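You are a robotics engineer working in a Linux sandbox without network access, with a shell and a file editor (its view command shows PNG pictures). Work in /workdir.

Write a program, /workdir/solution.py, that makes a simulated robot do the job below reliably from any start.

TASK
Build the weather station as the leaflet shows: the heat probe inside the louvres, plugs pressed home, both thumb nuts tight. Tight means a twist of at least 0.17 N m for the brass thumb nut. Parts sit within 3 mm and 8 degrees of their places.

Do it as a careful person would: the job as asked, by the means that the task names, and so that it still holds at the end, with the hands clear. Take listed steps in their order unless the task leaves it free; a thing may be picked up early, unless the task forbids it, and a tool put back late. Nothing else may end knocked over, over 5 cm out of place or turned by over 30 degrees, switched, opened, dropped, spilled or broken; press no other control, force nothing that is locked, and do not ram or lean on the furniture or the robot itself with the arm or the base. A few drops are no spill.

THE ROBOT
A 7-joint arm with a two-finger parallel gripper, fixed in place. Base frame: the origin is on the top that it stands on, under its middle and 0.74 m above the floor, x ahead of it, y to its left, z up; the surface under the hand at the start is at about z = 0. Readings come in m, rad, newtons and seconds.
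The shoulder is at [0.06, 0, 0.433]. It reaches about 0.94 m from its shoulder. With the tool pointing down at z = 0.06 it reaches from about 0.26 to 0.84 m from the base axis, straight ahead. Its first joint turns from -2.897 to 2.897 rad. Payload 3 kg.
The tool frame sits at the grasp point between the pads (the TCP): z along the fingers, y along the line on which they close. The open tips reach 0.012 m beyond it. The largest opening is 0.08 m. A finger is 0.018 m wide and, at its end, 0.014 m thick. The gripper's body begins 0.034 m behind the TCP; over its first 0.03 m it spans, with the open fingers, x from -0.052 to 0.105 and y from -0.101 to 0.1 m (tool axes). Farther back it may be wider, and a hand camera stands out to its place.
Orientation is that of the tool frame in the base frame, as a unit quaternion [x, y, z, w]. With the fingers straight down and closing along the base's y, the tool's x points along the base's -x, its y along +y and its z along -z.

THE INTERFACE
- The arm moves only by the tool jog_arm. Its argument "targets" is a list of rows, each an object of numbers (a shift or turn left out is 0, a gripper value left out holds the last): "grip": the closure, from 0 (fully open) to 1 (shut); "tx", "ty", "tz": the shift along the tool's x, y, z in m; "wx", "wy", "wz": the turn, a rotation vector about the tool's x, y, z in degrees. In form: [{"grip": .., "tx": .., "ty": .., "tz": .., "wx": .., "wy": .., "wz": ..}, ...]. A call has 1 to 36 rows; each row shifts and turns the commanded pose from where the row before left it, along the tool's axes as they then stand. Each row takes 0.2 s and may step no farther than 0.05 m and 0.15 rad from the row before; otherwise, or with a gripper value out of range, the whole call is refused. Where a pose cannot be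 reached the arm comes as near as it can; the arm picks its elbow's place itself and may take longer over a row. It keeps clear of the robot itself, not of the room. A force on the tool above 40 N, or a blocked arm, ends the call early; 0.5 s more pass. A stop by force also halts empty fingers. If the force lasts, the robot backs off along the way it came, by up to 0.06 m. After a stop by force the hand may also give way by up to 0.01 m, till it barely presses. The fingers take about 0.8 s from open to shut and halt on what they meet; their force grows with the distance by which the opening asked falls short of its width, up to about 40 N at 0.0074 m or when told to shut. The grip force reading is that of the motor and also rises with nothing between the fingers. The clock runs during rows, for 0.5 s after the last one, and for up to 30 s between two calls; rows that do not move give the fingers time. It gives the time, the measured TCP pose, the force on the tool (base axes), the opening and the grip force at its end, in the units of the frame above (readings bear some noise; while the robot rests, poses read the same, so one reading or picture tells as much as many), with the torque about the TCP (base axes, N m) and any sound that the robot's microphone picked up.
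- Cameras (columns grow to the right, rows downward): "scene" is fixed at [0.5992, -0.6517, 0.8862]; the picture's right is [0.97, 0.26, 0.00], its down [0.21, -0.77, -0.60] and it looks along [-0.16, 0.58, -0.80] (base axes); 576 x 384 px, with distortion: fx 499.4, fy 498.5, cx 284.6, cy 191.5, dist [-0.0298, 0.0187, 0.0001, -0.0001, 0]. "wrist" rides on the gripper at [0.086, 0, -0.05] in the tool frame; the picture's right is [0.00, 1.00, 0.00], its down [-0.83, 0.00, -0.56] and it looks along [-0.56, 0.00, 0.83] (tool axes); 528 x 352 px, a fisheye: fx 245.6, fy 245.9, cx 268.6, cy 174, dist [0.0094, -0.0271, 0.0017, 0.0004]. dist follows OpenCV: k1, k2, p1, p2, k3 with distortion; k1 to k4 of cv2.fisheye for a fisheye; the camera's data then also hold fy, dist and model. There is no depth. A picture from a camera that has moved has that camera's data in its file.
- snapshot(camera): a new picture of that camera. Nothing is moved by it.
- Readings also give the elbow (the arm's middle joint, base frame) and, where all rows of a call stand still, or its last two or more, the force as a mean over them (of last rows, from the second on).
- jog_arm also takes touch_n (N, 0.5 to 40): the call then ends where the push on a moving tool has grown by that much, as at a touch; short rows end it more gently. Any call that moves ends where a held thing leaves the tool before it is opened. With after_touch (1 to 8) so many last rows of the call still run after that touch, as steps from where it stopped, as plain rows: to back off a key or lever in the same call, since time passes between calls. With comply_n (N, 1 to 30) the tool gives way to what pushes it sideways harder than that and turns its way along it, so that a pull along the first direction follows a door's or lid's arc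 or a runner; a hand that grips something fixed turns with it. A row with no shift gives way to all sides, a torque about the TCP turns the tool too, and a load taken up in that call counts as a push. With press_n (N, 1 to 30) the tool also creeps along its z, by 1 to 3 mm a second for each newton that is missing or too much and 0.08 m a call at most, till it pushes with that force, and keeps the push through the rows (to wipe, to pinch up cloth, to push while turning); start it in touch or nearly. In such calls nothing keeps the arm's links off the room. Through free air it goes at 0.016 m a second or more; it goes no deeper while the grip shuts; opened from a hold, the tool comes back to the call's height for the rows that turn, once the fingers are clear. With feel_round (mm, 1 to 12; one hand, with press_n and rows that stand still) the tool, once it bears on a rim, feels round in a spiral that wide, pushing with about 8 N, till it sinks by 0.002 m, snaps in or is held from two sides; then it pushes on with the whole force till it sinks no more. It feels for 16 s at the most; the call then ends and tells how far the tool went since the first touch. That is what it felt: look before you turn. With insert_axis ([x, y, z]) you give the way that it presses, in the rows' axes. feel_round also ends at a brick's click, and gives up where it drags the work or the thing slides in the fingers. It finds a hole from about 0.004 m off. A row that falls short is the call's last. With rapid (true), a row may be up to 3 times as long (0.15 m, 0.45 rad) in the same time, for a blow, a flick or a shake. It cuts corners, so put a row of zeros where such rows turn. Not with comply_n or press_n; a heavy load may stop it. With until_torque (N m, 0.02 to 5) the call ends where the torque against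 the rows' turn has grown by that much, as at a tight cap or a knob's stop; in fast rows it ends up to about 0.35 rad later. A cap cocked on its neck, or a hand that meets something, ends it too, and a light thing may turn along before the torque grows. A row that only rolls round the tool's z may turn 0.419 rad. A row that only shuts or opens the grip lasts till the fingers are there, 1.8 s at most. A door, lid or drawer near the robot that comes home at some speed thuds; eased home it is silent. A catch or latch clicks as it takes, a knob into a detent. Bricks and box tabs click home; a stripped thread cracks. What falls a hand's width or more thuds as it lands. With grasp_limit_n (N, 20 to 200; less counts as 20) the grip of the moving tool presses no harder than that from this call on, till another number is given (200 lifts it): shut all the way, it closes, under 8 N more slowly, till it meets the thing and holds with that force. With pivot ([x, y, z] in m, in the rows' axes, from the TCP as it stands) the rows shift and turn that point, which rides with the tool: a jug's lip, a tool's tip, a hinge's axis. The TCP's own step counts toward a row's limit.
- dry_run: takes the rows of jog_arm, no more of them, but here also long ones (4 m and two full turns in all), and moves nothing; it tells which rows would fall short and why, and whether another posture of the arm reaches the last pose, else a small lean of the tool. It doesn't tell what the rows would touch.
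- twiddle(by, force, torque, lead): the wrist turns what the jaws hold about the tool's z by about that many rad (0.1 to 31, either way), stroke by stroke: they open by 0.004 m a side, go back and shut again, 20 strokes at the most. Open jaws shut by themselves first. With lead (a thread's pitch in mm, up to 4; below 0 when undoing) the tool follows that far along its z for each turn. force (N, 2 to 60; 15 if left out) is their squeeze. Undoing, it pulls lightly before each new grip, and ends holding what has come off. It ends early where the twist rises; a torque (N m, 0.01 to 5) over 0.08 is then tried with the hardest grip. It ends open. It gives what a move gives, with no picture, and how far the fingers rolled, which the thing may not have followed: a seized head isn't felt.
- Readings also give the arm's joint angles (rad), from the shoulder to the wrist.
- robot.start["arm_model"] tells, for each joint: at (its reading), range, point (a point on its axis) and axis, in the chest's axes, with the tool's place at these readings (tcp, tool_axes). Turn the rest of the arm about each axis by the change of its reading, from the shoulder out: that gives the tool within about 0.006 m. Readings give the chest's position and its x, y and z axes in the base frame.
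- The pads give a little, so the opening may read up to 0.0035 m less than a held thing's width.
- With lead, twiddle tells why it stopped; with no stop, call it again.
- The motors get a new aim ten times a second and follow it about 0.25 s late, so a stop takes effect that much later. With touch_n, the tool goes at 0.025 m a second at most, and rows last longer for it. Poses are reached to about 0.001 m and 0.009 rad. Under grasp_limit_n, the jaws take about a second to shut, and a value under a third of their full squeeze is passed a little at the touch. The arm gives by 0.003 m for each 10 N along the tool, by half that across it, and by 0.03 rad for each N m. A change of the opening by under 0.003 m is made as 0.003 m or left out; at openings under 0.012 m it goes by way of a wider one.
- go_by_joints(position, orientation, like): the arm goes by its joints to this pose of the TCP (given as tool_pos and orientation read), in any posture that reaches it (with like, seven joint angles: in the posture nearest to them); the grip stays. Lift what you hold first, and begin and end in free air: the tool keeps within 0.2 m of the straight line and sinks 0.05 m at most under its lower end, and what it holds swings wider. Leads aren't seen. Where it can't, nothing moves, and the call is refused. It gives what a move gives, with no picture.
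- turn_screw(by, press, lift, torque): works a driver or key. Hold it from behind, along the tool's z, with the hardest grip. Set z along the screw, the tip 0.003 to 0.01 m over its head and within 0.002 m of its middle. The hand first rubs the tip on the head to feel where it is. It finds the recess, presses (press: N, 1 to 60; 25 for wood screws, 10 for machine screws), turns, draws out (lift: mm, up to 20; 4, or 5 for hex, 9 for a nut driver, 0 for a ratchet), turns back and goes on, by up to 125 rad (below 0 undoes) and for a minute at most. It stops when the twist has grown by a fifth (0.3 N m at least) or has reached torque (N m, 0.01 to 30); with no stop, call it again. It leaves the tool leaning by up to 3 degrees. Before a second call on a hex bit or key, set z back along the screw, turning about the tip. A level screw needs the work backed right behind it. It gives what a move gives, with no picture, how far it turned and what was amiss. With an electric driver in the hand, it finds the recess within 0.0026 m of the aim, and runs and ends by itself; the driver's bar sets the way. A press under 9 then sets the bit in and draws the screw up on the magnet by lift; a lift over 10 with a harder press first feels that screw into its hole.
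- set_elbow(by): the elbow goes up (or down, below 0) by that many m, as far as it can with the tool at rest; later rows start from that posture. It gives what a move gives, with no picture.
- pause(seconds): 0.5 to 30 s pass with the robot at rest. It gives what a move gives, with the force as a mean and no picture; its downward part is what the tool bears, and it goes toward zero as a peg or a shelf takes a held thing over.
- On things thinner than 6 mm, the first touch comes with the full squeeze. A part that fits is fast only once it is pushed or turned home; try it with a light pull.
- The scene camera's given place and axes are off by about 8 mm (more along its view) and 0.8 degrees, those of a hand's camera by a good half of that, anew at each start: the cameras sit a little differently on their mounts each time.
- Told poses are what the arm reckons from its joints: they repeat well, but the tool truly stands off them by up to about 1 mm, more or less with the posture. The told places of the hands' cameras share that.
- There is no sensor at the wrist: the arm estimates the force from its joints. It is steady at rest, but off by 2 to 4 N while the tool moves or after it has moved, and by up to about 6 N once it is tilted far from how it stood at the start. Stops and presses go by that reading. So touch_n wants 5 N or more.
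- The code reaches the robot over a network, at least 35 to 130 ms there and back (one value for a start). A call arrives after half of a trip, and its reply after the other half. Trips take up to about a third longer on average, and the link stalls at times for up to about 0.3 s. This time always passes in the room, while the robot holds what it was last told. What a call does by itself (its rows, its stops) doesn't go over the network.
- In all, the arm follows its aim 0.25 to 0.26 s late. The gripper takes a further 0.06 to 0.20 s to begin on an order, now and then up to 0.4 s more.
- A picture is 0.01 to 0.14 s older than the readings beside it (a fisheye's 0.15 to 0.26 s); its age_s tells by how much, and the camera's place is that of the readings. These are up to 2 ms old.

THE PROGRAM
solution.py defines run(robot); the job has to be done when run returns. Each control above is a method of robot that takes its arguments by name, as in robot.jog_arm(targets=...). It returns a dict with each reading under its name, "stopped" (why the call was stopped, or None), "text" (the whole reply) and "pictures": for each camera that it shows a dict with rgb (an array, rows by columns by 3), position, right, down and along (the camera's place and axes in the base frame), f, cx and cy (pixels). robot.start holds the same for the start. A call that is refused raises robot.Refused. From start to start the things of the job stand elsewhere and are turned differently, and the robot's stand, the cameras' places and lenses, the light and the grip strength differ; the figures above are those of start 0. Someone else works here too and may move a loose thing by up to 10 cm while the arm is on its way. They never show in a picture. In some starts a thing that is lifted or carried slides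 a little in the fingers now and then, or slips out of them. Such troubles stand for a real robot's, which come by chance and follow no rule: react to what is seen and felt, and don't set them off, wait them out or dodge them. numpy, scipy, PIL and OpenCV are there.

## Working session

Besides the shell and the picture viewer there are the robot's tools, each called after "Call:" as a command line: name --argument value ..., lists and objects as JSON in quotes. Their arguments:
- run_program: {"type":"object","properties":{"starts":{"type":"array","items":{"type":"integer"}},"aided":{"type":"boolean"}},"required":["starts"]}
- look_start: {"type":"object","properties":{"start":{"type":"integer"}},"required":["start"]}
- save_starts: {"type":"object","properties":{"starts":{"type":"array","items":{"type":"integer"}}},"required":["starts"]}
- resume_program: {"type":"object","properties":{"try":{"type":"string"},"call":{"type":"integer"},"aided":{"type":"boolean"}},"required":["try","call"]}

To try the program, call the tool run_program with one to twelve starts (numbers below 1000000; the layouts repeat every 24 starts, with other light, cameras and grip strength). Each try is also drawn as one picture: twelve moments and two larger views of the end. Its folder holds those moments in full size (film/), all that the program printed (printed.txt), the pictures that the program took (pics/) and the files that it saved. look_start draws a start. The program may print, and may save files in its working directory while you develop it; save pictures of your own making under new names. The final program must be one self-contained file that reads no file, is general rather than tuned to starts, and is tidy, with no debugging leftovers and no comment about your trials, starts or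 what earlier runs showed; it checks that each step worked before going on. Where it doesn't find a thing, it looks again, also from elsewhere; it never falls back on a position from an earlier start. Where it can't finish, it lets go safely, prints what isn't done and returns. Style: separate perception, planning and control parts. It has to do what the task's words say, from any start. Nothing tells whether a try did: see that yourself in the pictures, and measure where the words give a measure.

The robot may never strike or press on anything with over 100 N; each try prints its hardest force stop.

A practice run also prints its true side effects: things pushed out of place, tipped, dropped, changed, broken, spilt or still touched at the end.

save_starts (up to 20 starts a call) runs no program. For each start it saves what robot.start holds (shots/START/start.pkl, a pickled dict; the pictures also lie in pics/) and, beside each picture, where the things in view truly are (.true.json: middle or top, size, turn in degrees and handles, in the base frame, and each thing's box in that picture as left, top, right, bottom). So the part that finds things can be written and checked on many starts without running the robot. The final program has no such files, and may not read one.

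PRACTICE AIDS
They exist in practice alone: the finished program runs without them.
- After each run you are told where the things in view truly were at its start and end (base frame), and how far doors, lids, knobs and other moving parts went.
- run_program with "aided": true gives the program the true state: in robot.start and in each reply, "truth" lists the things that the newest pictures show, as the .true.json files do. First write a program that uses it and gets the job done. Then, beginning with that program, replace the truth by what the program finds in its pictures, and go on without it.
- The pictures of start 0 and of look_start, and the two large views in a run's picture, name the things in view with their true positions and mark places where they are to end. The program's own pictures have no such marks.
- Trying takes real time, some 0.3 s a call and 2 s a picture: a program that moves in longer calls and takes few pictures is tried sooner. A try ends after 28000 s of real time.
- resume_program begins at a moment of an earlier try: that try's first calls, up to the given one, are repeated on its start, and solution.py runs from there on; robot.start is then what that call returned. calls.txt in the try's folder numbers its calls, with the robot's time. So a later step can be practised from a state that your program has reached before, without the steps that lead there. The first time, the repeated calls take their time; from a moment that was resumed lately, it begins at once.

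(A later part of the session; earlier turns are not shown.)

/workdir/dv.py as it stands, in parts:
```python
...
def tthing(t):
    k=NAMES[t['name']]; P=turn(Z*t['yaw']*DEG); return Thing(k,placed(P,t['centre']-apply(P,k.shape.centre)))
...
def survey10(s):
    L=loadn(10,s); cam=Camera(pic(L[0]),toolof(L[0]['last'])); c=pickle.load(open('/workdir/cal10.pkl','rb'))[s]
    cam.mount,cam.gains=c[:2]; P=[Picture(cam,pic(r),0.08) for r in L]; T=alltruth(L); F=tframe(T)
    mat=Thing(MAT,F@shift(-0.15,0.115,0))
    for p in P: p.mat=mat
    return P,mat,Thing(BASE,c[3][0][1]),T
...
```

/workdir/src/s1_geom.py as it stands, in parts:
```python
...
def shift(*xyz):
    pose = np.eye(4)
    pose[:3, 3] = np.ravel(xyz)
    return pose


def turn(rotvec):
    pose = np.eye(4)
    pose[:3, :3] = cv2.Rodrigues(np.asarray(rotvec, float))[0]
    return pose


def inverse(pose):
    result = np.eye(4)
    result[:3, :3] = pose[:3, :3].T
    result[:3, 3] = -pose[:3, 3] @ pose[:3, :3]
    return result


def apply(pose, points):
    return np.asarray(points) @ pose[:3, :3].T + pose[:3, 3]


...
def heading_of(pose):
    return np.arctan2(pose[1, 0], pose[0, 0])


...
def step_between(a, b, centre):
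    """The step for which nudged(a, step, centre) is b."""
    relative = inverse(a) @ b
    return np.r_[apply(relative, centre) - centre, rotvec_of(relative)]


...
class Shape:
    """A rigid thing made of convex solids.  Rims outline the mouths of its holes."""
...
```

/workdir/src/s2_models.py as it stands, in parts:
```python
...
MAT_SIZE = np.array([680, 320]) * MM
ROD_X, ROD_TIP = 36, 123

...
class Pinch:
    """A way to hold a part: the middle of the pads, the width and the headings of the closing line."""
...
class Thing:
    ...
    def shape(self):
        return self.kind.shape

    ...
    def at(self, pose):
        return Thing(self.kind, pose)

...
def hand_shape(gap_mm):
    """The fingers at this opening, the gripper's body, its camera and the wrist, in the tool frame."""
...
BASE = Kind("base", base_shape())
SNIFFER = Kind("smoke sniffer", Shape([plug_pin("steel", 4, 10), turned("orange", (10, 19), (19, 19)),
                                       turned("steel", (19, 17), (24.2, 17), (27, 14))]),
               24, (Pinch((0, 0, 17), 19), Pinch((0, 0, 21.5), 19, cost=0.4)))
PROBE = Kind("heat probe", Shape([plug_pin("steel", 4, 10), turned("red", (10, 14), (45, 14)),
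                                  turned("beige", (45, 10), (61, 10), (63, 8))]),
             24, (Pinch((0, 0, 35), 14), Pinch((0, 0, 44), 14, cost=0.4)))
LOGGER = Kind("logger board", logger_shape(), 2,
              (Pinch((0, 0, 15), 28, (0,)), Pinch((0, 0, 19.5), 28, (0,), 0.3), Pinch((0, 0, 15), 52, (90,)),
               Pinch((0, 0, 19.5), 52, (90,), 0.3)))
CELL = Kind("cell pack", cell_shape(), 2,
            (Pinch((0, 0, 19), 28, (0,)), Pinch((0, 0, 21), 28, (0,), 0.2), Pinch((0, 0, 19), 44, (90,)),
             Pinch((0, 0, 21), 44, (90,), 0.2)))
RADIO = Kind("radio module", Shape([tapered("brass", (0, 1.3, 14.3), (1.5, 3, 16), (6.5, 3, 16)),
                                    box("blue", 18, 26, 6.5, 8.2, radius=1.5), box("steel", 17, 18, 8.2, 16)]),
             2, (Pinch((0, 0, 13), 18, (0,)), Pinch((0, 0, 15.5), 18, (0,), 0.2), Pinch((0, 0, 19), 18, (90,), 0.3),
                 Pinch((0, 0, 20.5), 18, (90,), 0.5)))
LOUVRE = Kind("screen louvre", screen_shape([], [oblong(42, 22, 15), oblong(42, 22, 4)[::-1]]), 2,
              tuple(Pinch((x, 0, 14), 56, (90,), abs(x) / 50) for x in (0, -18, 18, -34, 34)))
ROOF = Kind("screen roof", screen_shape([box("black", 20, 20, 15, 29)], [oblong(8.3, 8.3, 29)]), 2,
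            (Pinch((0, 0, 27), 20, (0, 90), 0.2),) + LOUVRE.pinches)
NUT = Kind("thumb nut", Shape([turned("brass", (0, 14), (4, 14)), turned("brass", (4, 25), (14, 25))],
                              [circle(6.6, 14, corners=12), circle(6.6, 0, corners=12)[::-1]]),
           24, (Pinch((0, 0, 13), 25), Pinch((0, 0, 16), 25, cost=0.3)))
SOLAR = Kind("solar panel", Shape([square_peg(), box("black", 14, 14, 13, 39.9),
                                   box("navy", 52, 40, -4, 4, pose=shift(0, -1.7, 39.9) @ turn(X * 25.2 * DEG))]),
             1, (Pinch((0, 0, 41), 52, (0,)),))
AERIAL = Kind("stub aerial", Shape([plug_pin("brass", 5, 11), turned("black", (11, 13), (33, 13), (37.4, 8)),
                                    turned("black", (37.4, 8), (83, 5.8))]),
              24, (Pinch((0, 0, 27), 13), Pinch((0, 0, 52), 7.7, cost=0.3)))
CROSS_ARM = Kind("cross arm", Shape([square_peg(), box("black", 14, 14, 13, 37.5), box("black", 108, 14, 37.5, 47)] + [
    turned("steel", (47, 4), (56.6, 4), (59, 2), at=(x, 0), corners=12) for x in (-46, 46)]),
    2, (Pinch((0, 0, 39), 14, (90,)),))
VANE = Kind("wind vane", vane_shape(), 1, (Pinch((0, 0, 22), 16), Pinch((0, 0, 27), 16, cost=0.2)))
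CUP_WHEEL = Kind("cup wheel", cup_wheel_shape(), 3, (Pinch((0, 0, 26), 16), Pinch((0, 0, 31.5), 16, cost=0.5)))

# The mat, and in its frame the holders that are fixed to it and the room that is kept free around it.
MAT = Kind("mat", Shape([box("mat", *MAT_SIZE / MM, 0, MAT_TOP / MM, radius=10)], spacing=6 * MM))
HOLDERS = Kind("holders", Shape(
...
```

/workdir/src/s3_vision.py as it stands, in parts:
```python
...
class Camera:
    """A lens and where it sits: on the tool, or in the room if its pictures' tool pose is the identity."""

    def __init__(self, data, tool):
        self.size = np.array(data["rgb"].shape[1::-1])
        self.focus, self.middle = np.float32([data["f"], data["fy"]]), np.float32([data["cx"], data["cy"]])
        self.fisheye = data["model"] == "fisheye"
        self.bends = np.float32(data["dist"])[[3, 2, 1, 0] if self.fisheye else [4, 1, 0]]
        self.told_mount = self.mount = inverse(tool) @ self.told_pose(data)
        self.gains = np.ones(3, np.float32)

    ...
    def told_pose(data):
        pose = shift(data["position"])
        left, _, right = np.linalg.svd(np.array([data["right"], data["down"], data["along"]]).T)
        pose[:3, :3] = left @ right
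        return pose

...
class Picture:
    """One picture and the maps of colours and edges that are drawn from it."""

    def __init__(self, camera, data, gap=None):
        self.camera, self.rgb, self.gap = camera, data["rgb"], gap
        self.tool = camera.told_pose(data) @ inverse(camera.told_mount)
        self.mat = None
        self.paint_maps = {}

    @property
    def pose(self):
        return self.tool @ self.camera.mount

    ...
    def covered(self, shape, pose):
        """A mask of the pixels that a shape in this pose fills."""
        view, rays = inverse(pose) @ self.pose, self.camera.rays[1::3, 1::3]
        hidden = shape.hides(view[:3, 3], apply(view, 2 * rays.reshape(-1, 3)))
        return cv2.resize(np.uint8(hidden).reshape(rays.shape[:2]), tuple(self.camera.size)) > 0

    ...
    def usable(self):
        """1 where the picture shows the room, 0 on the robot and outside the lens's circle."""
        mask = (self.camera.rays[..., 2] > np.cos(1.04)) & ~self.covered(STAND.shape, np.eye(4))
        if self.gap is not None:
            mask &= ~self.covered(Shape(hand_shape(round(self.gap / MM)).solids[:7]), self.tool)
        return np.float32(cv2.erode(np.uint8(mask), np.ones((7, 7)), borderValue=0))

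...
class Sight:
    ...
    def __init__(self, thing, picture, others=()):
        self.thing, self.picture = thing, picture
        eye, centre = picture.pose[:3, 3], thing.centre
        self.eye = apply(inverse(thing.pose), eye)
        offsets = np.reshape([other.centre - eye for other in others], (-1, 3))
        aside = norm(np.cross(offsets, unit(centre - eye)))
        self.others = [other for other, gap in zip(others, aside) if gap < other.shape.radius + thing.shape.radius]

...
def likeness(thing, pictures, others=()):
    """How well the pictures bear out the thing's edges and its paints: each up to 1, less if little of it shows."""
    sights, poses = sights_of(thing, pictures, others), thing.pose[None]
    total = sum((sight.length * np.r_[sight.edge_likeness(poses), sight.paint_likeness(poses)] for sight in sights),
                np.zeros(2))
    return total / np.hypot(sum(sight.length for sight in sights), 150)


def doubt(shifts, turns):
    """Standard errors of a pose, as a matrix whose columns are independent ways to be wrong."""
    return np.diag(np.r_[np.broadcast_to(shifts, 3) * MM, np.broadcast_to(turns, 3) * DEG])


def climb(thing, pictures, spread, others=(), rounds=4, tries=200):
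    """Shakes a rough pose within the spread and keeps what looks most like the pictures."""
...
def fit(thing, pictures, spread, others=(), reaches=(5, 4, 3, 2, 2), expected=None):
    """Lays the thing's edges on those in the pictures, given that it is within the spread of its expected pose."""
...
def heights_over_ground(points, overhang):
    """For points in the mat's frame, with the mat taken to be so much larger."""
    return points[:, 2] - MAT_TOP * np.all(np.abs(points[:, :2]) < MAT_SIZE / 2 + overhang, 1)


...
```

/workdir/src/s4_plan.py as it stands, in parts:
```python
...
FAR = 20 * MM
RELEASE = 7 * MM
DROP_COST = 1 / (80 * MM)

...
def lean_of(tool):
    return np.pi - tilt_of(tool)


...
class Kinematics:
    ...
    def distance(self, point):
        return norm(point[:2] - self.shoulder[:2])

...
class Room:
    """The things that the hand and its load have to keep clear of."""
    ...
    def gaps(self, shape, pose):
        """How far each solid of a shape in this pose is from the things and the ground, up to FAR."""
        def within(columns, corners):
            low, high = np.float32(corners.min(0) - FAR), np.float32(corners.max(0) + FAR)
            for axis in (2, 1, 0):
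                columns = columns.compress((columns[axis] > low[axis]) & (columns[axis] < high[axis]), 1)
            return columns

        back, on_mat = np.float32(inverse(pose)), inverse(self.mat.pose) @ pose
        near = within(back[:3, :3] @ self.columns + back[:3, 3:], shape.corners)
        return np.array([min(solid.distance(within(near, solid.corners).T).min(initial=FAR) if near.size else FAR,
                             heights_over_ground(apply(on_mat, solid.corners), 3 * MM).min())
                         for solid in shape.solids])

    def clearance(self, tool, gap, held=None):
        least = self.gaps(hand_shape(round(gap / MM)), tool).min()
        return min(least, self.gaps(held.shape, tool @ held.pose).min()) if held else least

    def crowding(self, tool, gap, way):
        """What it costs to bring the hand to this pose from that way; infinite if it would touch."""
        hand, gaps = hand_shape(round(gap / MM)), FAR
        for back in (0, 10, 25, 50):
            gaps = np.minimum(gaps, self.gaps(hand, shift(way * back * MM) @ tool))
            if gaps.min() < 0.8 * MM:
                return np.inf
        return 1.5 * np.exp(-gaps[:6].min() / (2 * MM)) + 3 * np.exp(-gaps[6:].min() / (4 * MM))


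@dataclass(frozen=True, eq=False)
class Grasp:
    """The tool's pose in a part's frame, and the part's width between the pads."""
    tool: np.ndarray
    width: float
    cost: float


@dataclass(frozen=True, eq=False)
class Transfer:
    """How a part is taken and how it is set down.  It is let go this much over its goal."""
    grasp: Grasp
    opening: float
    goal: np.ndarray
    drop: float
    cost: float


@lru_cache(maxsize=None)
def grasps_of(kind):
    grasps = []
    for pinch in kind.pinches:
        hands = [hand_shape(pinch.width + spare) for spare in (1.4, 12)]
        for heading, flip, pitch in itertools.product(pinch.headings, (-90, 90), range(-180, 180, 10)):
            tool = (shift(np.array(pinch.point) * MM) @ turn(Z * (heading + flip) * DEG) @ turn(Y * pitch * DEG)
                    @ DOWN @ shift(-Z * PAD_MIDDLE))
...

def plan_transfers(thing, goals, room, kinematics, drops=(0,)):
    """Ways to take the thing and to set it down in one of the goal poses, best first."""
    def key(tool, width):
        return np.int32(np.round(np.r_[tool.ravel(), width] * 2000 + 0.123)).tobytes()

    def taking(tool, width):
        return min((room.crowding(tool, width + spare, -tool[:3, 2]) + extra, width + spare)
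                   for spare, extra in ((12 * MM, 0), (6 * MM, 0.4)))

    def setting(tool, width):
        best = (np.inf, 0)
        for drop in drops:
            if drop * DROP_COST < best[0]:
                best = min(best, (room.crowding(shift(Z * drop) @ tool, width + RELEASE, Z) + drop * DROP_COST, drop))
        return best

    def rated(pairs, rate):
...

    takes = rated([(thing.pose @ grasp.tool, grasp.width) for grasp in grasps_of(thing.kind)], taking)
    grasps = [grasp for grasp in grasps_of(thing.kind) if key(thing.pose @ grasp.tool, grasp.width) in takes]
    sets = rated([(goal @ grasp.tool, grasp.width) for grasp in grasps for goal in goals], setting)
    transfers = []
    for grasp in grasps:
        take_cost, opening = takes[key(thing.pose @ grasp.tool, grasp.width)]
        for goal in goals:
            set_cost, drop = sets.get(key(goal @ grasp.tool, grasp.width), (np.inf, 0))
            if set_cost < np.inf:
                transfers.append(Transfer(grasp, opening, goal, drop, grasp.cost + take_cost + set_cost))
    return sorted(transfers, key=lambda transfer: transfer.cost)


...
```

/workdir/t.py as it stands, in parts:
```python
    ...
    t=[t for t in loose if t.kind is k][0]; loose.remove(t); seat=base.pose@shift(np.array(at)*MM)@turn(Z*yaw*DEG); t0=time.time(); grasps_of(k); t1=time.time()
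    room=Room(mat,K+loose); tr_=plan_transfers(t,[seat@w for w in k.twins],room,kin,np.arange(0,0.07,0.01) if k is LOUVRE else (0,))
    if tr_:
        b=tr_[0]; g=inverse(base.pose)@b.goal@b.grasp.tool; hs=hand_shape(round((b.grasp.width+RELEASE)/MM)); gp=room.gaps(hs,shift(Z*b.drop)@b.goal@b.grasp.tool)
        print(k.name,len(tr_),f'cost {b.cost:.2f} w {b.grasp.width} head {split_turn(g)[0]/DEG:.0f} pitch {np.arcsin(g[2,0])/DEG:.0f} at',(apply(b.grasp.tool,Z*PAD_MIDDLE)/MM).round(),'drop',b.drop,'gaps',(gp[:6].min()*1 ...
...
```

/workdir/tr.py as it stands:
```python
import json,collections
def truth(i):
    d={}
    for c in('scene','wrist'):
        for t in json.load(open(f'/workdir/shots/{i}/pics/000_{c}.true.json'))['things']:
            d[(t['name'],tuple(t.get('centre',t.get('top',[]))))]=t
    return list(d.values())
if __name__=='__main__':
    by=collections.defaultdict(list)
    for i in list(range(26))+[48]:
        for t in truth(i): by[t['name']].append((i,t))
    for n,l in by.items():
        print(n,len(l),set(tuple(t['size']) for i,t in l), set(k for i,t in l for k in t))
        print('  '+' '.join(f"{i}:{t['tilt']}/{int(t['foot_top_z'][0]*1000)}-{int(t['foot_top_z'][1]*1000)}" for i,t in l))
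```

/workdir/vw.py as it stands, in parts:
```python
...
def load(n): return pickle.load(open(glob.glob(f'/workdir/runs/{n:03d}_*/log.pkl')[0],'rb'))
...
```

View /workdir/start0/pics/000_scene.png

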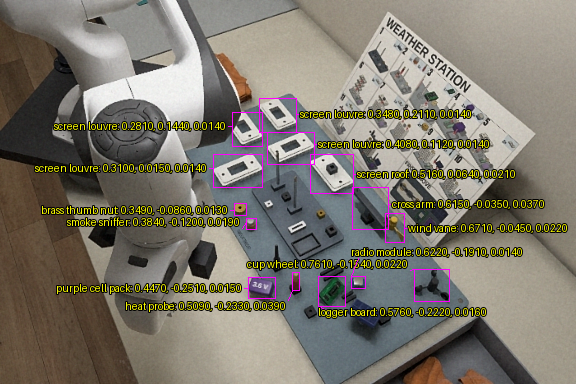

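```bash
cd /workdir && cat base0.py && cat ex3.py && cat vw.py && ls v | tail -50 && ls runs
```

```text
import numpy as np, cv2, pickle, os
from scipy.spatial.transform import Rotation as Rot
def unit(v): v=np.asarray(v,float); return v/np.linalg.norm(v)
def Rz(a): return Rot.from_rotvec([0,0,a]).as_matrix()
def Rv(v): return Rot.from_rotvec(v).as_matrix()
DOWN=np.diag([-1.,1,-1])
def camR(p): return np.array([p['right'],p['down'],p['along']]).T
def ray(p,uv):
    uv=np.asarray(uv,float).reshape(-1,1,2)
    K=np.array([[p['f'],0,p['cx']],[0,p['fy'],p['cy']],[0,0,1]])
    if p['model']=='fisheye': n=cv2.fisheye.undistortPoints(uv,K,np.array(p['dist']))
    else: n=cv2.undistortPoints(uv,K,np.array(p['dist']))
    n=n.reshape(-1,2); d=np.c_[n,np.ones(len(n))]@camR(p).T
    return d/np.linalg.norm(d,axis=1)[:,None]
def hit(p,uv,z):
    d=ray(p,uv); o=np.array(p['position']); return o+d*((z-o[2])/d[:,2])[:,None]
CAM_P=np.array([0.086,0,-0.05]); CAM_R=np.array([[0,1,0],[-0.8268,0,-0.5626],[-0.5626,0,0.8268]]).T
class Arm:
    def __init__(s,robot):
        s.r=robot; s.last=robot.start; s.sync(); s.n=0; s.log=[]
    def meas(s): return np.array(s.last['tool_pos']),Rot.from_quat(s.last['orientation']).as_matrix()
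    def sync(s): s.p,s.R=s.meas()
    def rows(s,p,R,step=0.045,turn=0.14,p0=None,R0=None):
        p0=s.p if p0 is None else p0; R0=s.R if R0 is None else R0
        w=Rot.from_matrix(R0.T@R).as_rotvec(); d=np.asarray(p)-p0
        n=max(1,int(np.ceil(max(np.linalg.norm(d)/step,np.linalg.norm(w)/turn))))
        out=[]
        for i in range(n):
            t=(R0@Rv(w*i/n)).T@d/n; ww=np.degrees(w/n)
            out.append(dict(tx=t[0],ty=t[1],tz=t[2],wx=ww[0],wy=ww[1],wz=ww[2]))
        return [{k:float(v) for k,v in r.items()} for r in out]
    def move(s,p,R=None,step=0.045,turn=0.14,**kw):
        R=s.R if R is None else R
        rows=s.rows(p,R,step,turn)
        for i in range(0,len(rows),36):
            s.last=s.r.jog_arm(targets=rows[i:i+36],**kw)
            if s.last['stopped']:
                print('STOP',s.last['stopped']); s.sync(); return False
        s.p,s.R=np.array(p,float),R
        return True
    def grip(s,g,**kw):
        s.last=s.r.jog_arm(targets=[dict(grip=float(g))],**kw); return s.last
    def snap(s,cam='wrist',tag=''):
        r=s.r.snapshot(camera=cam); r['tag']=tag; r['last']={k:v for k,v in s.last.items() if k not in('pictures','truth')}; r['cmd']=(s.p,s.R); s.log.append(r); return r
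    def save(s): pickle.dump(s.log,open('log.pkl','wb'))
def view_pose(target,az,el,dist):
    """camera looks at target, heading az, pitched down el."""
    a=np.array([np.cos(az)*np.cos(el),np.sin(az)*np.cos(el),-np.sin(el)])
    right=np.array([-np.sin(az),np.cos(az),0]); down=np.cross(a,right)
    R=np.array([right,down,a]).T@CAM_R.T
    U,_,V=np.linalg.svd(R); R=U@V
    return np.asarray(target)-a*dist-R@CAM_P,R
def proj(p,X):
    c=(np.asarray(X,float)-p['position'])@camR(p)
    r=np.hypot(c[...,0],c[...,1]); k=p['dist']
    if p['model']=='fisheye':
        t=np.arctan2(r,c[...,2]); s=t*(1+k[0]*t**2+k[1]*t**4+k[2]*t**6+k[3]*t**8)/np.maximum(r,1e-12)
    else:
        q=(r/c[...,2])**2; s=(1+k[0]*q+k[1]*q*q)/c[...,2]
    return np.stack([p['cx']+p['f']*s*c[...,0],p['cy']+p['fy']*s*c[...,1]],-1)
class Kin:
    def __init__(s,start):
        m=start['arm_model']; s.at=np.array(m['at']); s.lim=np.array(m['range']); o=np.array(start['chest position'])
        s.pt=np.array(m['point'])+o; s.ax=np.array([unit(a) for a in m['axis']]); s.tcp=np.array(m['tcp'])+o
        U,_,V=np.linalg.svd(np.array(m['tool_axes']).T); s.R=U@V
    def fk(s,q):
        R=np.eye(3); t=np.zeros(3); P=[];A=[]
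        for i in range(7):
            P.append(R@s.pt[i]+t); A.append(R@s.ax[i])
            r=cv2.Rodrigues(s.ax[i]*(q[i]-s.at[i]))[0]; t=t+R@(s.pt[i]-r@s.pt[i]); R=R@r
        return R@s.tcp+t,R@s.R,np.array(P),np.array(A)
    def ik(s,p,R,q,n=80,margin=0.15):
        q=np.array(q,float)
        for _ in range(n):
            pp,RR,P,A=s.fk(q); e=np.r_[p-pp,0.3*cv2.Rodrigues(R@RR.T)[0].ravel()]
            if np.linalg.norm(e)<1e-4: break
            J=np.r_[np.cross(A,pp-P).T,0.3*A.T]
            d=J.T@np.linalg.solve(J@J.T+1e-3*np.eye(6),e); q=np.clip(q+d*min(1,0.3/np.abs(d).max()),s.lim[:,0]+margin,s.lim[:,1]-margin)
        return q,np.linalg.norm(e)
import time
def run(robot):
    A=Arm(robot); T=robot.start['truth']; K=Kin(robot.start)
    pickle.dump(robot.start,open('start.pkl','wb')); t0=time.time()
    hp=[t for t in T if t['name']=='heat probe']
    if hp: a=np.radians(hp[0]['yaw']); o=np.array(hp[0]['centre'])*[1,1,0]
    else:
        hp=[t for t in T if t['name']=='cross arm']; a=np.radians(hp[0]['yaw']); o=np.array(hp[0]['centre'])*[1,1,0]-Rz(a)@[-0.065,0.215,0]
    W=lambda q:o+Rz(a)@np.array(q)
    def go(p,R):
        az=lambda p:np.arctan2(p[1],p[0]-0.06); hd=lambda R,p:az(p)+(np.arctan2(-R[0,1],R[1,1])-az(p)+2.3)%(2*np.pi)-2.3
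        h0,h1=hd(A.R,A.p),hd(R,p); rows=[]; p0,R0=A.p,A.R
        mid=(A.p+p)/2; mid[2]=max(mid[2],0.2); Rm=Rz((h0+h1)/2)@DOWN if abs(h1-h0)>2 else A.R@Rv(Rot.from_matrix(A.R.T@R).as_rotvec()/2)
        rows=A.rows(mid,Rm)+A.rows(p,R,p0=mid,R0=Rm)
        for i in range(0,len(rows),36): A.last=robot.jog_arm(targets=rows[i:i+36]+([{}] if len(rows[i:])<36 else []))
        A.sync()
        if A.last['stopped'] or np.linalg.norm(A.p-p)>0.004: print('short',A.last['stopped'],(A.p-p).round(3),A.last['joint angles'])
    def look(q,daz,els,d,tag):
        c=W(q); az=np.arctan2(c[1],c[0]-0.06)
        for el in els:
            p,R=view_pose(c,az+np.radians(daz),np.radians(el),d); j,e=K.ik(p,R,[az,0,0,2.3,0,0.7,-np.radians(daz)],margin=0.25)
            if e<1e-3 and j[3]>0.7: break
        go(p,R); A.snap(tag=tag)
    try:
        B=[-0.149,0.09,0.03]
        look(B,0,[75,65,56],0.3,'base')
        for q in ([-0.37,0.17],[-0.15,0.19],[0.08,0.17],[0.08,-0.07],[-0.12,-0.09],[-0.33,-0.05]): look(q+[0],0,[80,90,70,100,60,110,50],0.28,'survey')
        for daz,el in((-70,56),(20,45),(100,70),(170,56)): look(B,daz,[el,56,65],0.24,'base')
    finally: A.save()
    print('wall',t0%10000,time.time()%10000,A.last['time_s'])
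import cv2,numpy as np,pickle,glob
def load(n): return pickle.load(open(glob.glob(f'/workdir/runs/{n:03d}_*/log.pkl')[0],'rb'))
def pic(r): return list(r['pictures'].values())[0]
def grid(ims,n,fn='a',s=1,gam=1):
    h=max(i.shape[0] for i in ims); w=max(i.shape[1] for i in ims)
    ims=[np.pad(i,((0,h-i.shape[0]),(0,w-i.shape[1]),(0,0))) for i in ims]
    while len(ims)%n: ims.append(ims[0]*0)
    g=np.vstack([np.hstack(ims[i:i+n]) for i in range(0,len(ims),n)])
    if gam!=1: g=(255*(g/255.)**gam).astype(np.uint8)
    if s!=1: g=cv2.resize(g,None,fx=s,fy=s,interpolation=cv2.INTER_CUBIC if s>1 else cv2.INTER_AREA)
    cv2.imwrite(f'/workdir/v/{fn}.png',g[:,:,::-1])
def loadn(n,s): return pickle.load(open(f'/workdir/runs/{n:03d}_start{s}/log.pkl','rb'))
a.png
a0.png
a3.png
b.png
c.png
m0.png
m1.png
m2.png
m3.png
scene.png
wrist.png
003_start25
004_start22
005_start22
006_start31
008_start42
009_start42
010_start0
010_start1
010_start2
010_start3
```

```bash
cd /workdir && python - <<'E'
import re
p='src/s4_plan.py'; s=open(p).read()
s=s.replace('''        return np.array([min(solid.distance(within(near, solid.corners).T).min(initial=FAR) if near.size else FAR,
                             heights_over_ground(apply(on_mat, solid.corners), 3 * MM).min())
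                         for solid in shape.solids])
''','''        most = min(WALL_Y - apply(on_mat, shape.corners)[:, 1].max(), FAR)
        return np.array([min(solid.distance(within(near, solid.corners).T).min(initial=most) if near.size else most,
                             heights_over_ground(apply(on_mat, solid.corners), 3 * MM).min())
                         for solid in shape.solids])
''')
s=s.replace('''        return 1.5 * np.exp(-gaps[:6].min() / (2 * MM)) + 3 * np.exp(-gaps[6:].min() / (4 * MM))
''','''        return 1.5 * np.exp(-gaps[:6].min() / (2 * MM)) + 3 * np.exp(-gaps[6:].min() / (4 * MM))

    def shortfall(self, tool, gap, height):
        """How far over this pose the hand has to halt when it comes down from that height."""
        while height > 0:
            free = self.clearance(shift(Z * height) @ tool, gap) - 3.5 * MM
            if free < 0.7 * MM:
                break
            height -= free
        return max(height, 0)
''')
s=s.replace('''def plan_transfers(thing, goals, room, kinematics, drops=(0,)):
    """Ways to take the thing and to set it down in one of the goal poses, best first."""''','''def plan_transfers(thing, goals, room, kinematics, slide=0):
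    """Ways to take the thing and to set it down in one of the goal poses, best first.

    A thing that is guided to its goal may be let go early, to slide so far at the most.
    """''')
s=s.replace('''        best = (np.inf, 0)
        for drop in drops:
            if drop * DROP_COST < best[0]:
                best = min(best, (room.crowding(shift(Z * drop) @ tool, width + RELEASE, Z) + drop * DROP_COST, drop))
        return best
''','''        if not slide:
            return room.crowding(tool, width + RELEASE, Z), 0
        height = room.shortfall(tool, width + RELEASE, slide + 50 * MM)
        return height * SLIDE_COST if height < slide else np.inf, height
''')
s=s.replace("DROP_COST = 1 / (80 * MM)","SLIDE_COST = 1 / (40 * MM)")
s=s.replace('''"""How a part is taken and how it is set down.  It is let go this much over its goal."""
    grasp: Grasp
    opening: float
    goal: np.ndarray
    drop: float
''','''"""How a part is taken and where it is set down."""
    grasp: Grasp
    opening: float
    goal: np.ndarray
''')
s=s.replace('''            set_cost, drop = sets.get(key(goal @ grasp.tool, grasp.width), (np.inf, 0))''','''            set_cost, _ = sets.get(key(goal @ grasp.tool, grasp.width), (np.inf, 0))''').replace("goal, drop, grasp.cost","goal, grasp.cost")
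open(p,'w').write(s)
p='src/s2_models.py'; s=open(p).read()
s=s.replace("ROD_X, ROD_TIP = 36, 123","WALL_Y = 315 * MM\nROD_X, ROD_TIP = 36, 123")
s=s.replace('''            (Pinch((0, 0, 19), 28, (0,)), Pinch((0, 0, 21), 28, (0,), 0.2), Pinch((0, 0, 19), 44, (90,)),
             Pinch((0, 0, 21), 44, (90,), 0.2)))''','''            (Pinch((0, 0, 20), 28, (0,)),) + tuple(Pinch((x, 0, 20.5), 44, (90,), abs(x) / 20) for x in (0, -7, 7)))''')
open(p,'w').write(s)
p='t.py'; s=open(p).read()
s=s.replace("np.arange(0,0.07,0.01) if k is LOUVRE else (0,)","0.08 if k is LOUVRE else 0").replace("b=tr_[0];","b=tr_[0]; drop=room.shortfall(b.goal@b.grasp.tool,b.grasp.width+RELEASE,.13) if k is LOUVRE else 0;").replace("b.drop","round(drop,3)")
open(p,'w').write(s)
E
(python t.py 0 > /tmp/a0 2>&1 &  python t.py 3 > /tmp/a3 2>&1; wait); cat /tmp/a0; head -8 /tmp/a3
cat > /tmp/b.py <<'E'
from dv import *
for s in range(4):
    P,mat,base,T=survey10(s); r=inverse(mat.pose)@base.pose; print(r[:3,3]*1000,heading_of(r)/DEG, mat.pose[:2,3],heading_of(mat.pose)/DEG)
E
PYTHONPATH=. python /tmp/b.py
```

```text
smoke sniffer 584 cost 1.46 w 0.019 head 90 pitch -10 at [ 0.  0. 17.] drop 0 gaps 6.0 15.2 1.2s 5.4s
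heat probe 253 cost 2.10 w 0.014 head 90 pitch 40 at [ 0.  0. 35.] drop 0 gaps 3.9 6.8 1.5s 5.4s
logger board 19 cost 1.45 w 0.052000000000000005 head -0 pitch 10 at [ 0.  0. 20.] drop 0 gaps 9.4 11.8 0.7s 0.8s
cell pack 4 cost 3.18 w 0.044 head 0 pitch 40 at [ 7.  0. 20.] drop 0 gaps 2.6 4.4 0.5s 0.9s
radio module 18 cost 1.15 w 0.018000000000000002 head -0 pitch 10 at [ 0.  0. 20.] drop 0 gaps 3.5 12.5 0.2s 0.8s
screen louvre 5 cost 4.36 w 0.056 head 0 pitch 40 at [ 0.  0. 14.] drop 0.077 gaps 20.0 4.0 0.8s 0.5s
screen louvre 111 cost 2.45 w 0.056 head 0 pitch 20 at [ 0.  0. 14.] drop 0.047 gaps 20.0 3.4 0.0s 1.4s
screen louvre 114 cost 1.24 w 0.056 head 0 pitch 0 at [ 0.  0. 14.] drop 0.021 gaps 20.0 3.5 0.0s 1.2s
screen louvre 14 cost 2.32 w 0.056 head 0 pitch 10 at [-18.   0.  14.] drop 0.015 gaps 17.7 3.3 0.0s 0.9s
screen louvre 71 cost 0.55 w 0.056 head 0 pitch 10 at [ 0.  0. 14.] drop 0 gaps 6.4 6.5 0.0s 1.1s
screen roof 10 cost 1.53 w 0.02 head 90 pitch 20 at [ 0.  0. 27.] drop 0 gaps 5.1 20.0 1.6s 0.9s
thumb nut 2820 cost 1.24 w 0.025 head 30 pitch 20 at [ 0.  0. 16.] drop 0 gaps 4.8 20.0 1.3s 5.4s
thumb nut 699 cost 1.41 w 0.025 head 30 pitch 0 at [ 0.  0. 16.] drop 0 gaps 6.5 20.0 0.0s 7.3s
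solar panel 4 cost 2.49 w 0.052000000000000005 head 90 pitch 30 at [ 0.  0. 41.] drop 0 gaps 17.8 9.7 0.2s 0.2s
stub aerial 555 cost 0.76 w 0.0077 head -0 pitch 20 at [ 0.  0. 52.] drop 0 gaps 9.8 16.8 1.5s 6.7s
cross arm 18 cost 0.59 w 0.014 head 0 pitch 0 at [ 0.  0. 39.] drop 0 gaps 16.5 20.0 0.2s 0.2s
wind vane 25 cost 0.76 w 0.016 head 135 pitch 20 at [ 0.  0. 22.] drop 0 gaps 9.5 20.0 2.5s 2.0s
cup wheel 292 cost 0.68 w 0.016 head 60 pitch 10 at [ 0.  0. 26.] drop 0 gaps 9.5 20.0 2.5s 2.5s
smoke sniffer 845 cost 0.94 w 0.019 head 90 pitch -10 at [ 0.  0. 17.] drop 0 gaps 6.0 15.2 1.2s 5.1s
heat probe 266 cost 2.08 w 0.014 head 90 pitch 40 at [ 0.  0. 35.] drop 0 gaps 3.9 6.8 1.4s 5.6s
logger board none
cell pack 1 cost 3.78 w 0.044 head 0 pitch 40 at [ 7.  0. 20.] drop 0 gaps 2.6 4.2 0.5s 0.9s
radio module 16 cost 1.41 w 0.018000000000000002 head 0 pitch 10 at [ 0.  0. 20.] drop 0 gaps 3.5 12.5 0.2s 0.8s
screen louvre 93 cost 2.07 w 0.056 head 0 pitch 0 at [ 0.  0. 14.] drop 0.051 gaps 20.0 3.5 0.9s 1.1s
screen louvre 28 cost 2.39 w 0.056 head 0 pitch 10 at [34.  0. 14.] drop 0.041 gaps 20.0 3.9 0.0s 0.6s
screen louvre 106 cost 0.86 w 0.056 head -0 pitch 0 at [ 0.  0. 14.] drop 0.021 gaps 20.0 3.5 0.0s 1.1sTraceback (most recent call last):
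  File "/tmp/b.py", line 1, in <module>
    from dv import *
  File "/workdir/dv.py", line 3, in <module>
    for f in sorted(glob.glob('/workdir/src/s[0-9]*.py')): exec(compile(open(f).read(),f,'exec'))
                                                           ~~~~^^^^^^^^^^^^^^^^^^^^^^^^^^^^^^^^^^
  File "/workdir/src/s1_geom.py", line 12, in <module>
    import cv2
ModuleNotFoundError: No module named 'cv2'
```

```bash
cd /workdir && cat > t2.py <<'E'
from dv import *
for s in range(4):
    P,mat,base,T=survey10(s); r=inverse(mat.pose)@base.pose; print(r[:3,3]*1000,heading_of(r)/DEG, mat.pose[:2,3],heading_of(mat.pose)/DEG)
K=[Thing(k,mat.pose) for k in(HOLDERS,)]+[base]
loose=[tthing(t) for t in T if t['name'] in ('cross arm','wind vane')]+[Thing(AERIAL,mat.pose@shift(.09,-.122,.007)),Thing(SOLAR,mat.pose@shift(.282,-.005,.007))]
K+=[Thing(k,base.pose@shift(np.array(at)*MM)) for k,at in [(SNIFFER,(0,-43,8)),(PROBE,(0,0,9)),(LOGGER,(80,-20,10))]]+loose
goal=base.pose@shift(.122,-.024,.008)
for g in grasps_of(CELL):
    if lean_of(g.tool)<35*DEG and g.width>.04:
        out=[]
        for t in K:
            gp=Room(mat,[t]).gaps(hand_shape(51),goal@g.tool)
            if gp.min()<.005: out.append(f'{t.kind.name}:{gp.argmin()}:{gp.min()*1000:.1f}')
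        print(f'x {apply(g.tool,Z*PAD_MIDDLE)[0]*1000:.0f} cam {g.tool[0,0]:.0f} pitch {np.arcsin(g.tool[2,0])/DEG:.0f}',out)
E
python t2.py
```

```text
[-41.279 -24.129   7.876] 0.059541838109449886 [ 0.484 -0.046] -45.0
[-42.204 -26.563   6.365] -0.0629901711017096 [0.475 0.31 ] 0.0
[-42.344 -26.135   7.051] -0.020324159347666838 [0.475 0.31 ] 0.0
[-40.651 -24.431   7.029] -0.019934483088174283 [0.425 0.31 ] 0.0
x 0 cam -1 pitch -30 ['base:10:-14.4', 'smoke sniffer:8:-2.5', 'heat probe:8:4.0']
x 0 cam -1 pitch -20 ['base:0:2.7', 'heat probe:8:4.0', 'stub aerial:6:0.1']
x 0 cam -1 pitch -10 ['base:0:3.6', 'stub aerial:6:-8.4']
x 0 cam -1 pitch 0 ['base:0:4.0', 'stub aerial:6:-17.1']
x 0 cam -1 pitch 10 ['base:0:3.1', 'stub aerial:6:-18.3']
x 0 cam -1 pitch 20 ['base:0:3.1', 'stub aerial:6:-17.0']
x 0 cam -1 pitch 30 ['base:0:2.8', 'stub aerial:6:-9.5']
x 0 cam 1 pitch -30 ['base:1:2.8', 'stub aerial:6:-9.5']
x 0 cam 1 pitch -20 ['base:0:3.1', 'stub aerial:6:-17.0']
x 0 cam 1 pitch -10 ['base:0:3.1', 'stub aerial:6:-18.3']
x 0 cam 1 pitch 0 ['base:0:4.0', 'stub aerial:6:-17.1']
x 0 cam 1 pitch 10 ['base:1:3.6', 'stub aerial:6:-8.4']
x 0 cam 1 pitch 20 ['base:1:2.7', 'stub aerial:6:0.1']
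x 0 cam 1 pitch 30 ['base:10:-14.4']
x -7 cam -1 pitch -30 ['base:10:-17.8', 'smoke sniffer:8:-3.4', 'heat probe:8:4.0']
x -7 cam -1 pitch -20 ['base:10:-2.3', 'smoke sniffer:8:3.6', 'heat probe:8:4.0']
x -7 cam -1 pitch -10 ['base:0:3.4', 'stub aerial:6:-1.5']
x -7 cam -1 pitch 0 ['base:0:4.0', 'stub aerial:6:-11.0']
x -7 cam -1 pitch 10 ['base:0:3.6', 'stub aerial:6:-18.8']
x -7 cam -1 pitch 20 ['base:1:3.0', 'stub aerial:6:-20.2']
x -7 cam -1 pitch 30 ['base:1:2.4', 'stub aerial:6:-15.3']
x -7 cam 1 pitch -30 ['base:0:2.4', 'stub aerial:6:-15.3']
x -7 cam 1 pitch -20 ['base:0:3.0', 'stub aerial:6:-20.2']
x -7 cam 1 pitch -10 ['base:0:3.6', 'stub aerial:6:-18.8']
x -7 cam 1 pitch 0 ['base:0:4.0', 'stub aerial:6:-11.0']
x -7 cam 1 pitch 10 ['base:1:3.4', 'stub aerial:6:-1.5']
x -7 cam 1 pitch 20 ['base:10:-2.3']
x -7 cam 1 pitch 30 ['base:10:-17.8']
x 7 cam -1 pitch -30 ['base:10:-9.2', 'smoke sniffer:8:-2.2', 'heat probe:8:4.0', 'stub aerial:6:0.8']
x 7 cam -1 pitch -20 ['base:1:2.8', 'heat probe:8:4.0', 'stub aerial:6:-6.9']
x 7 cam -1 pitch -10 ['base:0:3.2', 'stub aerial:6:-15.4']
x 7 cam -1 pitch 0 ['base:0:4.0', 'stub aerial:6:-17.1']
x 7 cam -1 pitch 10 ['base:0:3.0', 'stub aerial:6:-17.1']
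x 7 cam -1 pitch 20 ['base:1:3.4', 'stub aerial:6:-10.7']
x 7 cam -1 pitch 30 ['base:1:2.5', 'stub aerial:6:-2.5']
x 7 cam 1 pitch -30 ['base:0:2.5', 'stub aerial:6:-2.5']
x 7 cam 1 pitch -20 ['base:0:3.4', 'stub aerial:6:-10.7']
x 7 cam 1 pitch -10 ['base:0:3.0', 'stub aerial:6:-17.1']
x 7 cam 1 pitch 0 ['base:0:4.0', 'stub aerial:6:-17.1']
x 7 cam 1 pitch 10 ['base:0:3.2', 'stub aerial:6:-15.4']
x 7 cam 1 pitch 20 ['base:0:2.8', 'stub aerial:6:-6.9']
x 7 cam 1 pitch 30 ['base:10:-9.2', 'stub aerial:6:0.8']
```

```bash
cd /workdir
python - <<'E'
p='/workdir/src/s2_models.py'; s=open(p).read()
s=s.replace('''# The mat, and in its frame the holders that are fixed to it and the room that is kept free around it.
''','''# The mat, and in its frame the base and the holders that are fixed to it and the room that is kept free around it.
BASE_ON_MAT = shift(-42 * MM, -25 * MM, 7 * MM)
''')
s+='''

@dataclass(frozen=True, eq=False)
class Seat:
    """Where a part belongs on its host (mm, degrees), how far it is led on its way there, and if it is a push fit."""
    kind: Kind
    host: Kind
    at: tuple
    entry: float
    plug: bool = True
    heading: float = 0

    def pose_on(self, host_pose):
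        return host_pose @ shift(np.array(self.at) * MM) @ turn(Z * self.heading * DEG)


# The leaflet's steps, in its order.
SEATS = ([Seat(SNIFFER, BASE, (0, -43, 8), 10), Seat(PROBE, BASE, (0, 0, 9), 10), Seat(LOGGER, BASE, (80, -20, 10), 8),
          Seat(CELL, BASE, (122, -24, 8), 7), Seat(RADIO, LOGGER, (0, 0, 17.1), 6.5)]
         + [Seat(LOUVRE, BASE, (0, 0, z), ROD_TIP - z, False) for z in range(20, 95, 15)]
         + [Seat(ROOF, BASE, (0, 0, 95), ROD_TIP - 95, False)]
         + [Seat(NUT, BASE, (x, 0, 110), ROD_TIP - 110, False) for x in (-ROD_X, ROD_X)]
         + [Seat(SOLAR, BASE, (122, 36, 9), 13), Seat(AERIAL, BASE, (76, 40, 9), 11), Seat(CROSS_ARM, ROOF, (0, 0, 16), 13),
            Seat(VANE, CROSS_ARM, (46, 0, 47), 12, heading=180), Seat(CUP_WHEEL, CROSS_ARM, (-46, 0, 47), 12)])
'''
open(p,'w').write(s)
p='/workdir/src/s3_vision.py'; s=open(p).read()
s=s.replace('''    def __init__(self, camera, data, gap=None):
        self.camera, self.rgb, self.gap = camera, data["rgb"], gap
        self.tool = camera.told_pose(data) @ inverse(camera.told_mount)
        self.mat = None
        self.paint_maps = {}
''','''    def __init__(self, camera, data, gap, mat=None, held=None):
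        self.camera, self.data, self.rgb, self.gap, self.mat = camera, data, data["rgb"], gap, mat
        self.tool = camera.told_pose(data) @ inverse(camera.told_mount)
        self.load = [held.at(self.tool @ held.pose)] if held else []
        self.paint_maps = {}

    def renewed(self, mat):
        """The picture as it is read with the camera's latest data and with the mat in this place."""
        return Picture(self.camera, self.data, self.gap, mat)

    def in_hand(self):
        """The picture in the tool's frame, where a held thing stands still."""
        usable, picture = self.usable, self.renewed(self.mat.at(inverse(self.tool) @ self.mat.pose))
        picture.tool, picture.usable = np.eye(4), usable
        return picture
''')
s=s.replace('''        if self.gap is not None:
            mask &= ~self.covered(Shape(hand_shape(round(self.gap / MM)).solids[:7]), self.tool)
''','''        mask &= ~self.covered(Shape(hand_shape(round(self.gap / MM)).solids[:7]), self.tool)
''')
s=s.replace('''        self.thing, self.picture = thing, picture
        eye, centre''','''        self.thing, self.picture = thing, picture
        others = list(others) + picture.load
        eye, centre''')
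s=s.replace('''"""A lens and where it sits: on the tool, or in the room if its pictures' tool pose is the identity."""''','''"""The wrist camera's lens and where it sits on the tool."""''')
open(p,'w').write(s)
E
cat > t2.py <<'E'
from dv import *
for s in range(4):
    P,mat,base,T=survey10(s); cam=P[0].camera; cam.mount=cam.told_mount; rng=np.random.default_rng(s)
    for k in range(5):
        t0=time.time(); m=mat.at(mat.pose@shift(*rng.uniform(-.025,.025,2),0)@turn(Z*rng.uniform(-3,3)*DEG)); p=P[0].renewed(m)
        b=Thing(BASE,m.pose@BASE_ON_MAT); b=climb(b,[p],doubt((15,15,.1),(.01,.01,2)),rounds=3,tries=1500); b=climb(b,[p],doubt(3,.6)); b=fit(b,[p],doubt(6,1))
        print(s,(step_between(base.pose,b.pose,BASE.shape.centre)/doubt(1,1).diagonal()).round(1),likeness(b,[p]),round(time.time()-t0,1))
E
python t2.py; python - <<'E'
import pickle
s=pickle.load(open('/workdir/runs/010_start0/start.pkl','rb')); print(s.keys()); print({k:(v if k!='rgb' else 0) for k,v in s['pictures']['wrist'].items()})
E
ls runs/010_start0 runs/010_start0/pics; head -5 runs/010_start0/calls.txt | cut -c1-300
```

```text
0 [-0.4 -6.   9.  -0.   0.5 -0.3] [0.563 0.191] 0.5
0 [-0.4 -6.   8.9  0.   0.5 -0.3] [0.563 0.179] 0.4
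0 [-0.5 -6.   9.  -0.1  0.4 -0.3] [0.564 0.183] 0.3
0 [-0.4 -6.   9.  -0.   0.5 -0.3] [0.562 0.18 ] 0.4
0 [-0.5 -5.9  9.  -0.1  0.4 -0.3] [0.57  0.185] 0.4
1 [-3.4  1.1 -8.4  0.3  0.3 -0.3] [0.556 0.291] 0.4
1 [-3.4  1.1 -8.4  0.3  0.3 -0.3] [0.555 0.295] 0.3
1 [-3.4  1.1 -8.5  0.3  0.2 -0.3] [0.557 0.295] 0.4
1 [-3.4  1.1 -8.4  0.3  0.3 -0.3] [0.556 0.295] 0.4
1 [-3.4  1.1 -8.5  0.3  0.2 -0.3] [0.557 0.295] 0.4
2 [-1.1 -8.  -3.9 -0.2  0.  -0.4] [0.569 0.177] 0.4
2 [-1.1 -8.1 -3.9 -0.1 -0.  -0.4] [0.569 0.176] 0.4
2 [-1.1 -8.  -3.9 -0.1  0.  -0.4] [0.569 0.177] 0.4
2 [-1.1 -8.  -3.7 -0.2  0.  -0.4] [0.569 0.176] 0.4
2 [-1.1 -8.  -3.9 -0.1  0.  -0.4] [0.569 0.175] 0.4
3 [-3.  -5.5 10.9 -0.3 -0.2 -0.7] [0.552 0.275] 0.4
3 [-2.9 -5.5 10.8 -0.2 -0.3 -0.7] [0.549 0.278] 0.4
3 [-3.  -5.4 10.9 -0.4 -0.2 -0.7] [0.553 0.278] 0.4
3 [-2.9 -5.7 10.7 -0.  -0.2 -0.6] [0.555 0.274] 0.4
3 [-2.9 -5.8 10.8  0.  -0.2 -0.6] [0.553 0.272] 0.4
dict_keys(['stopped', 'text', 'time_s', 'tool_pos', 'orientation', 'ft_force', 'moment', 'finger_gap', 'gripper_force', 'joint angles', 'elbow', 'chest position', 'chest axes', 'truth', 'pictures', 'arm_model'])
{'position': array([ 0.2975, -0.3845,  0.3304]), 'right': array([-0.0021,  1.    , -0.0033]), 'down': array([0.8268, 0.0036, 0.5626]), 'along': array([ 0.5626, -0.0015, -0.8268]), 'f': 245.6, 'cx': 268.6, 'cy': 174.0, 'fy': 245.9, 'dist': array([ 0.0094, -0.0271,  0.0017,  0.0004]), 'model': 'fisheye', 'age_s': 0.196, 'rgb': 0}
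runs/010_start0:
calls.txt
film
film.png
log.pkl
pics
printed.txt
solution.py
start.pkl

runs/010_start0/pics:
000_scene.json
000_scene.png
000_wrist.json
000_wrist.png
002_wrist.json
002_wrist.png
004_wrist.json
004_wrist.png
007_wrist.json
007_wrist.png
009_wrist.json
009_wrist.png
011_wrist.json
011_wrist.png
014_wrist.json
014_wrist.png
016_wrist.json
016_wrist.png
018_wrist.json
018_wrist.png
021_wrist.json
021_wrist.png
023_wrist.json
023_wrist.png
026_wrist.json
026_wrist.png
1 2.3 s jog_arm
2 2.4 s snapshot
3 4.5 s jog_arm
4 4.5 s snapshot
5 6.5 s jog_arm
```

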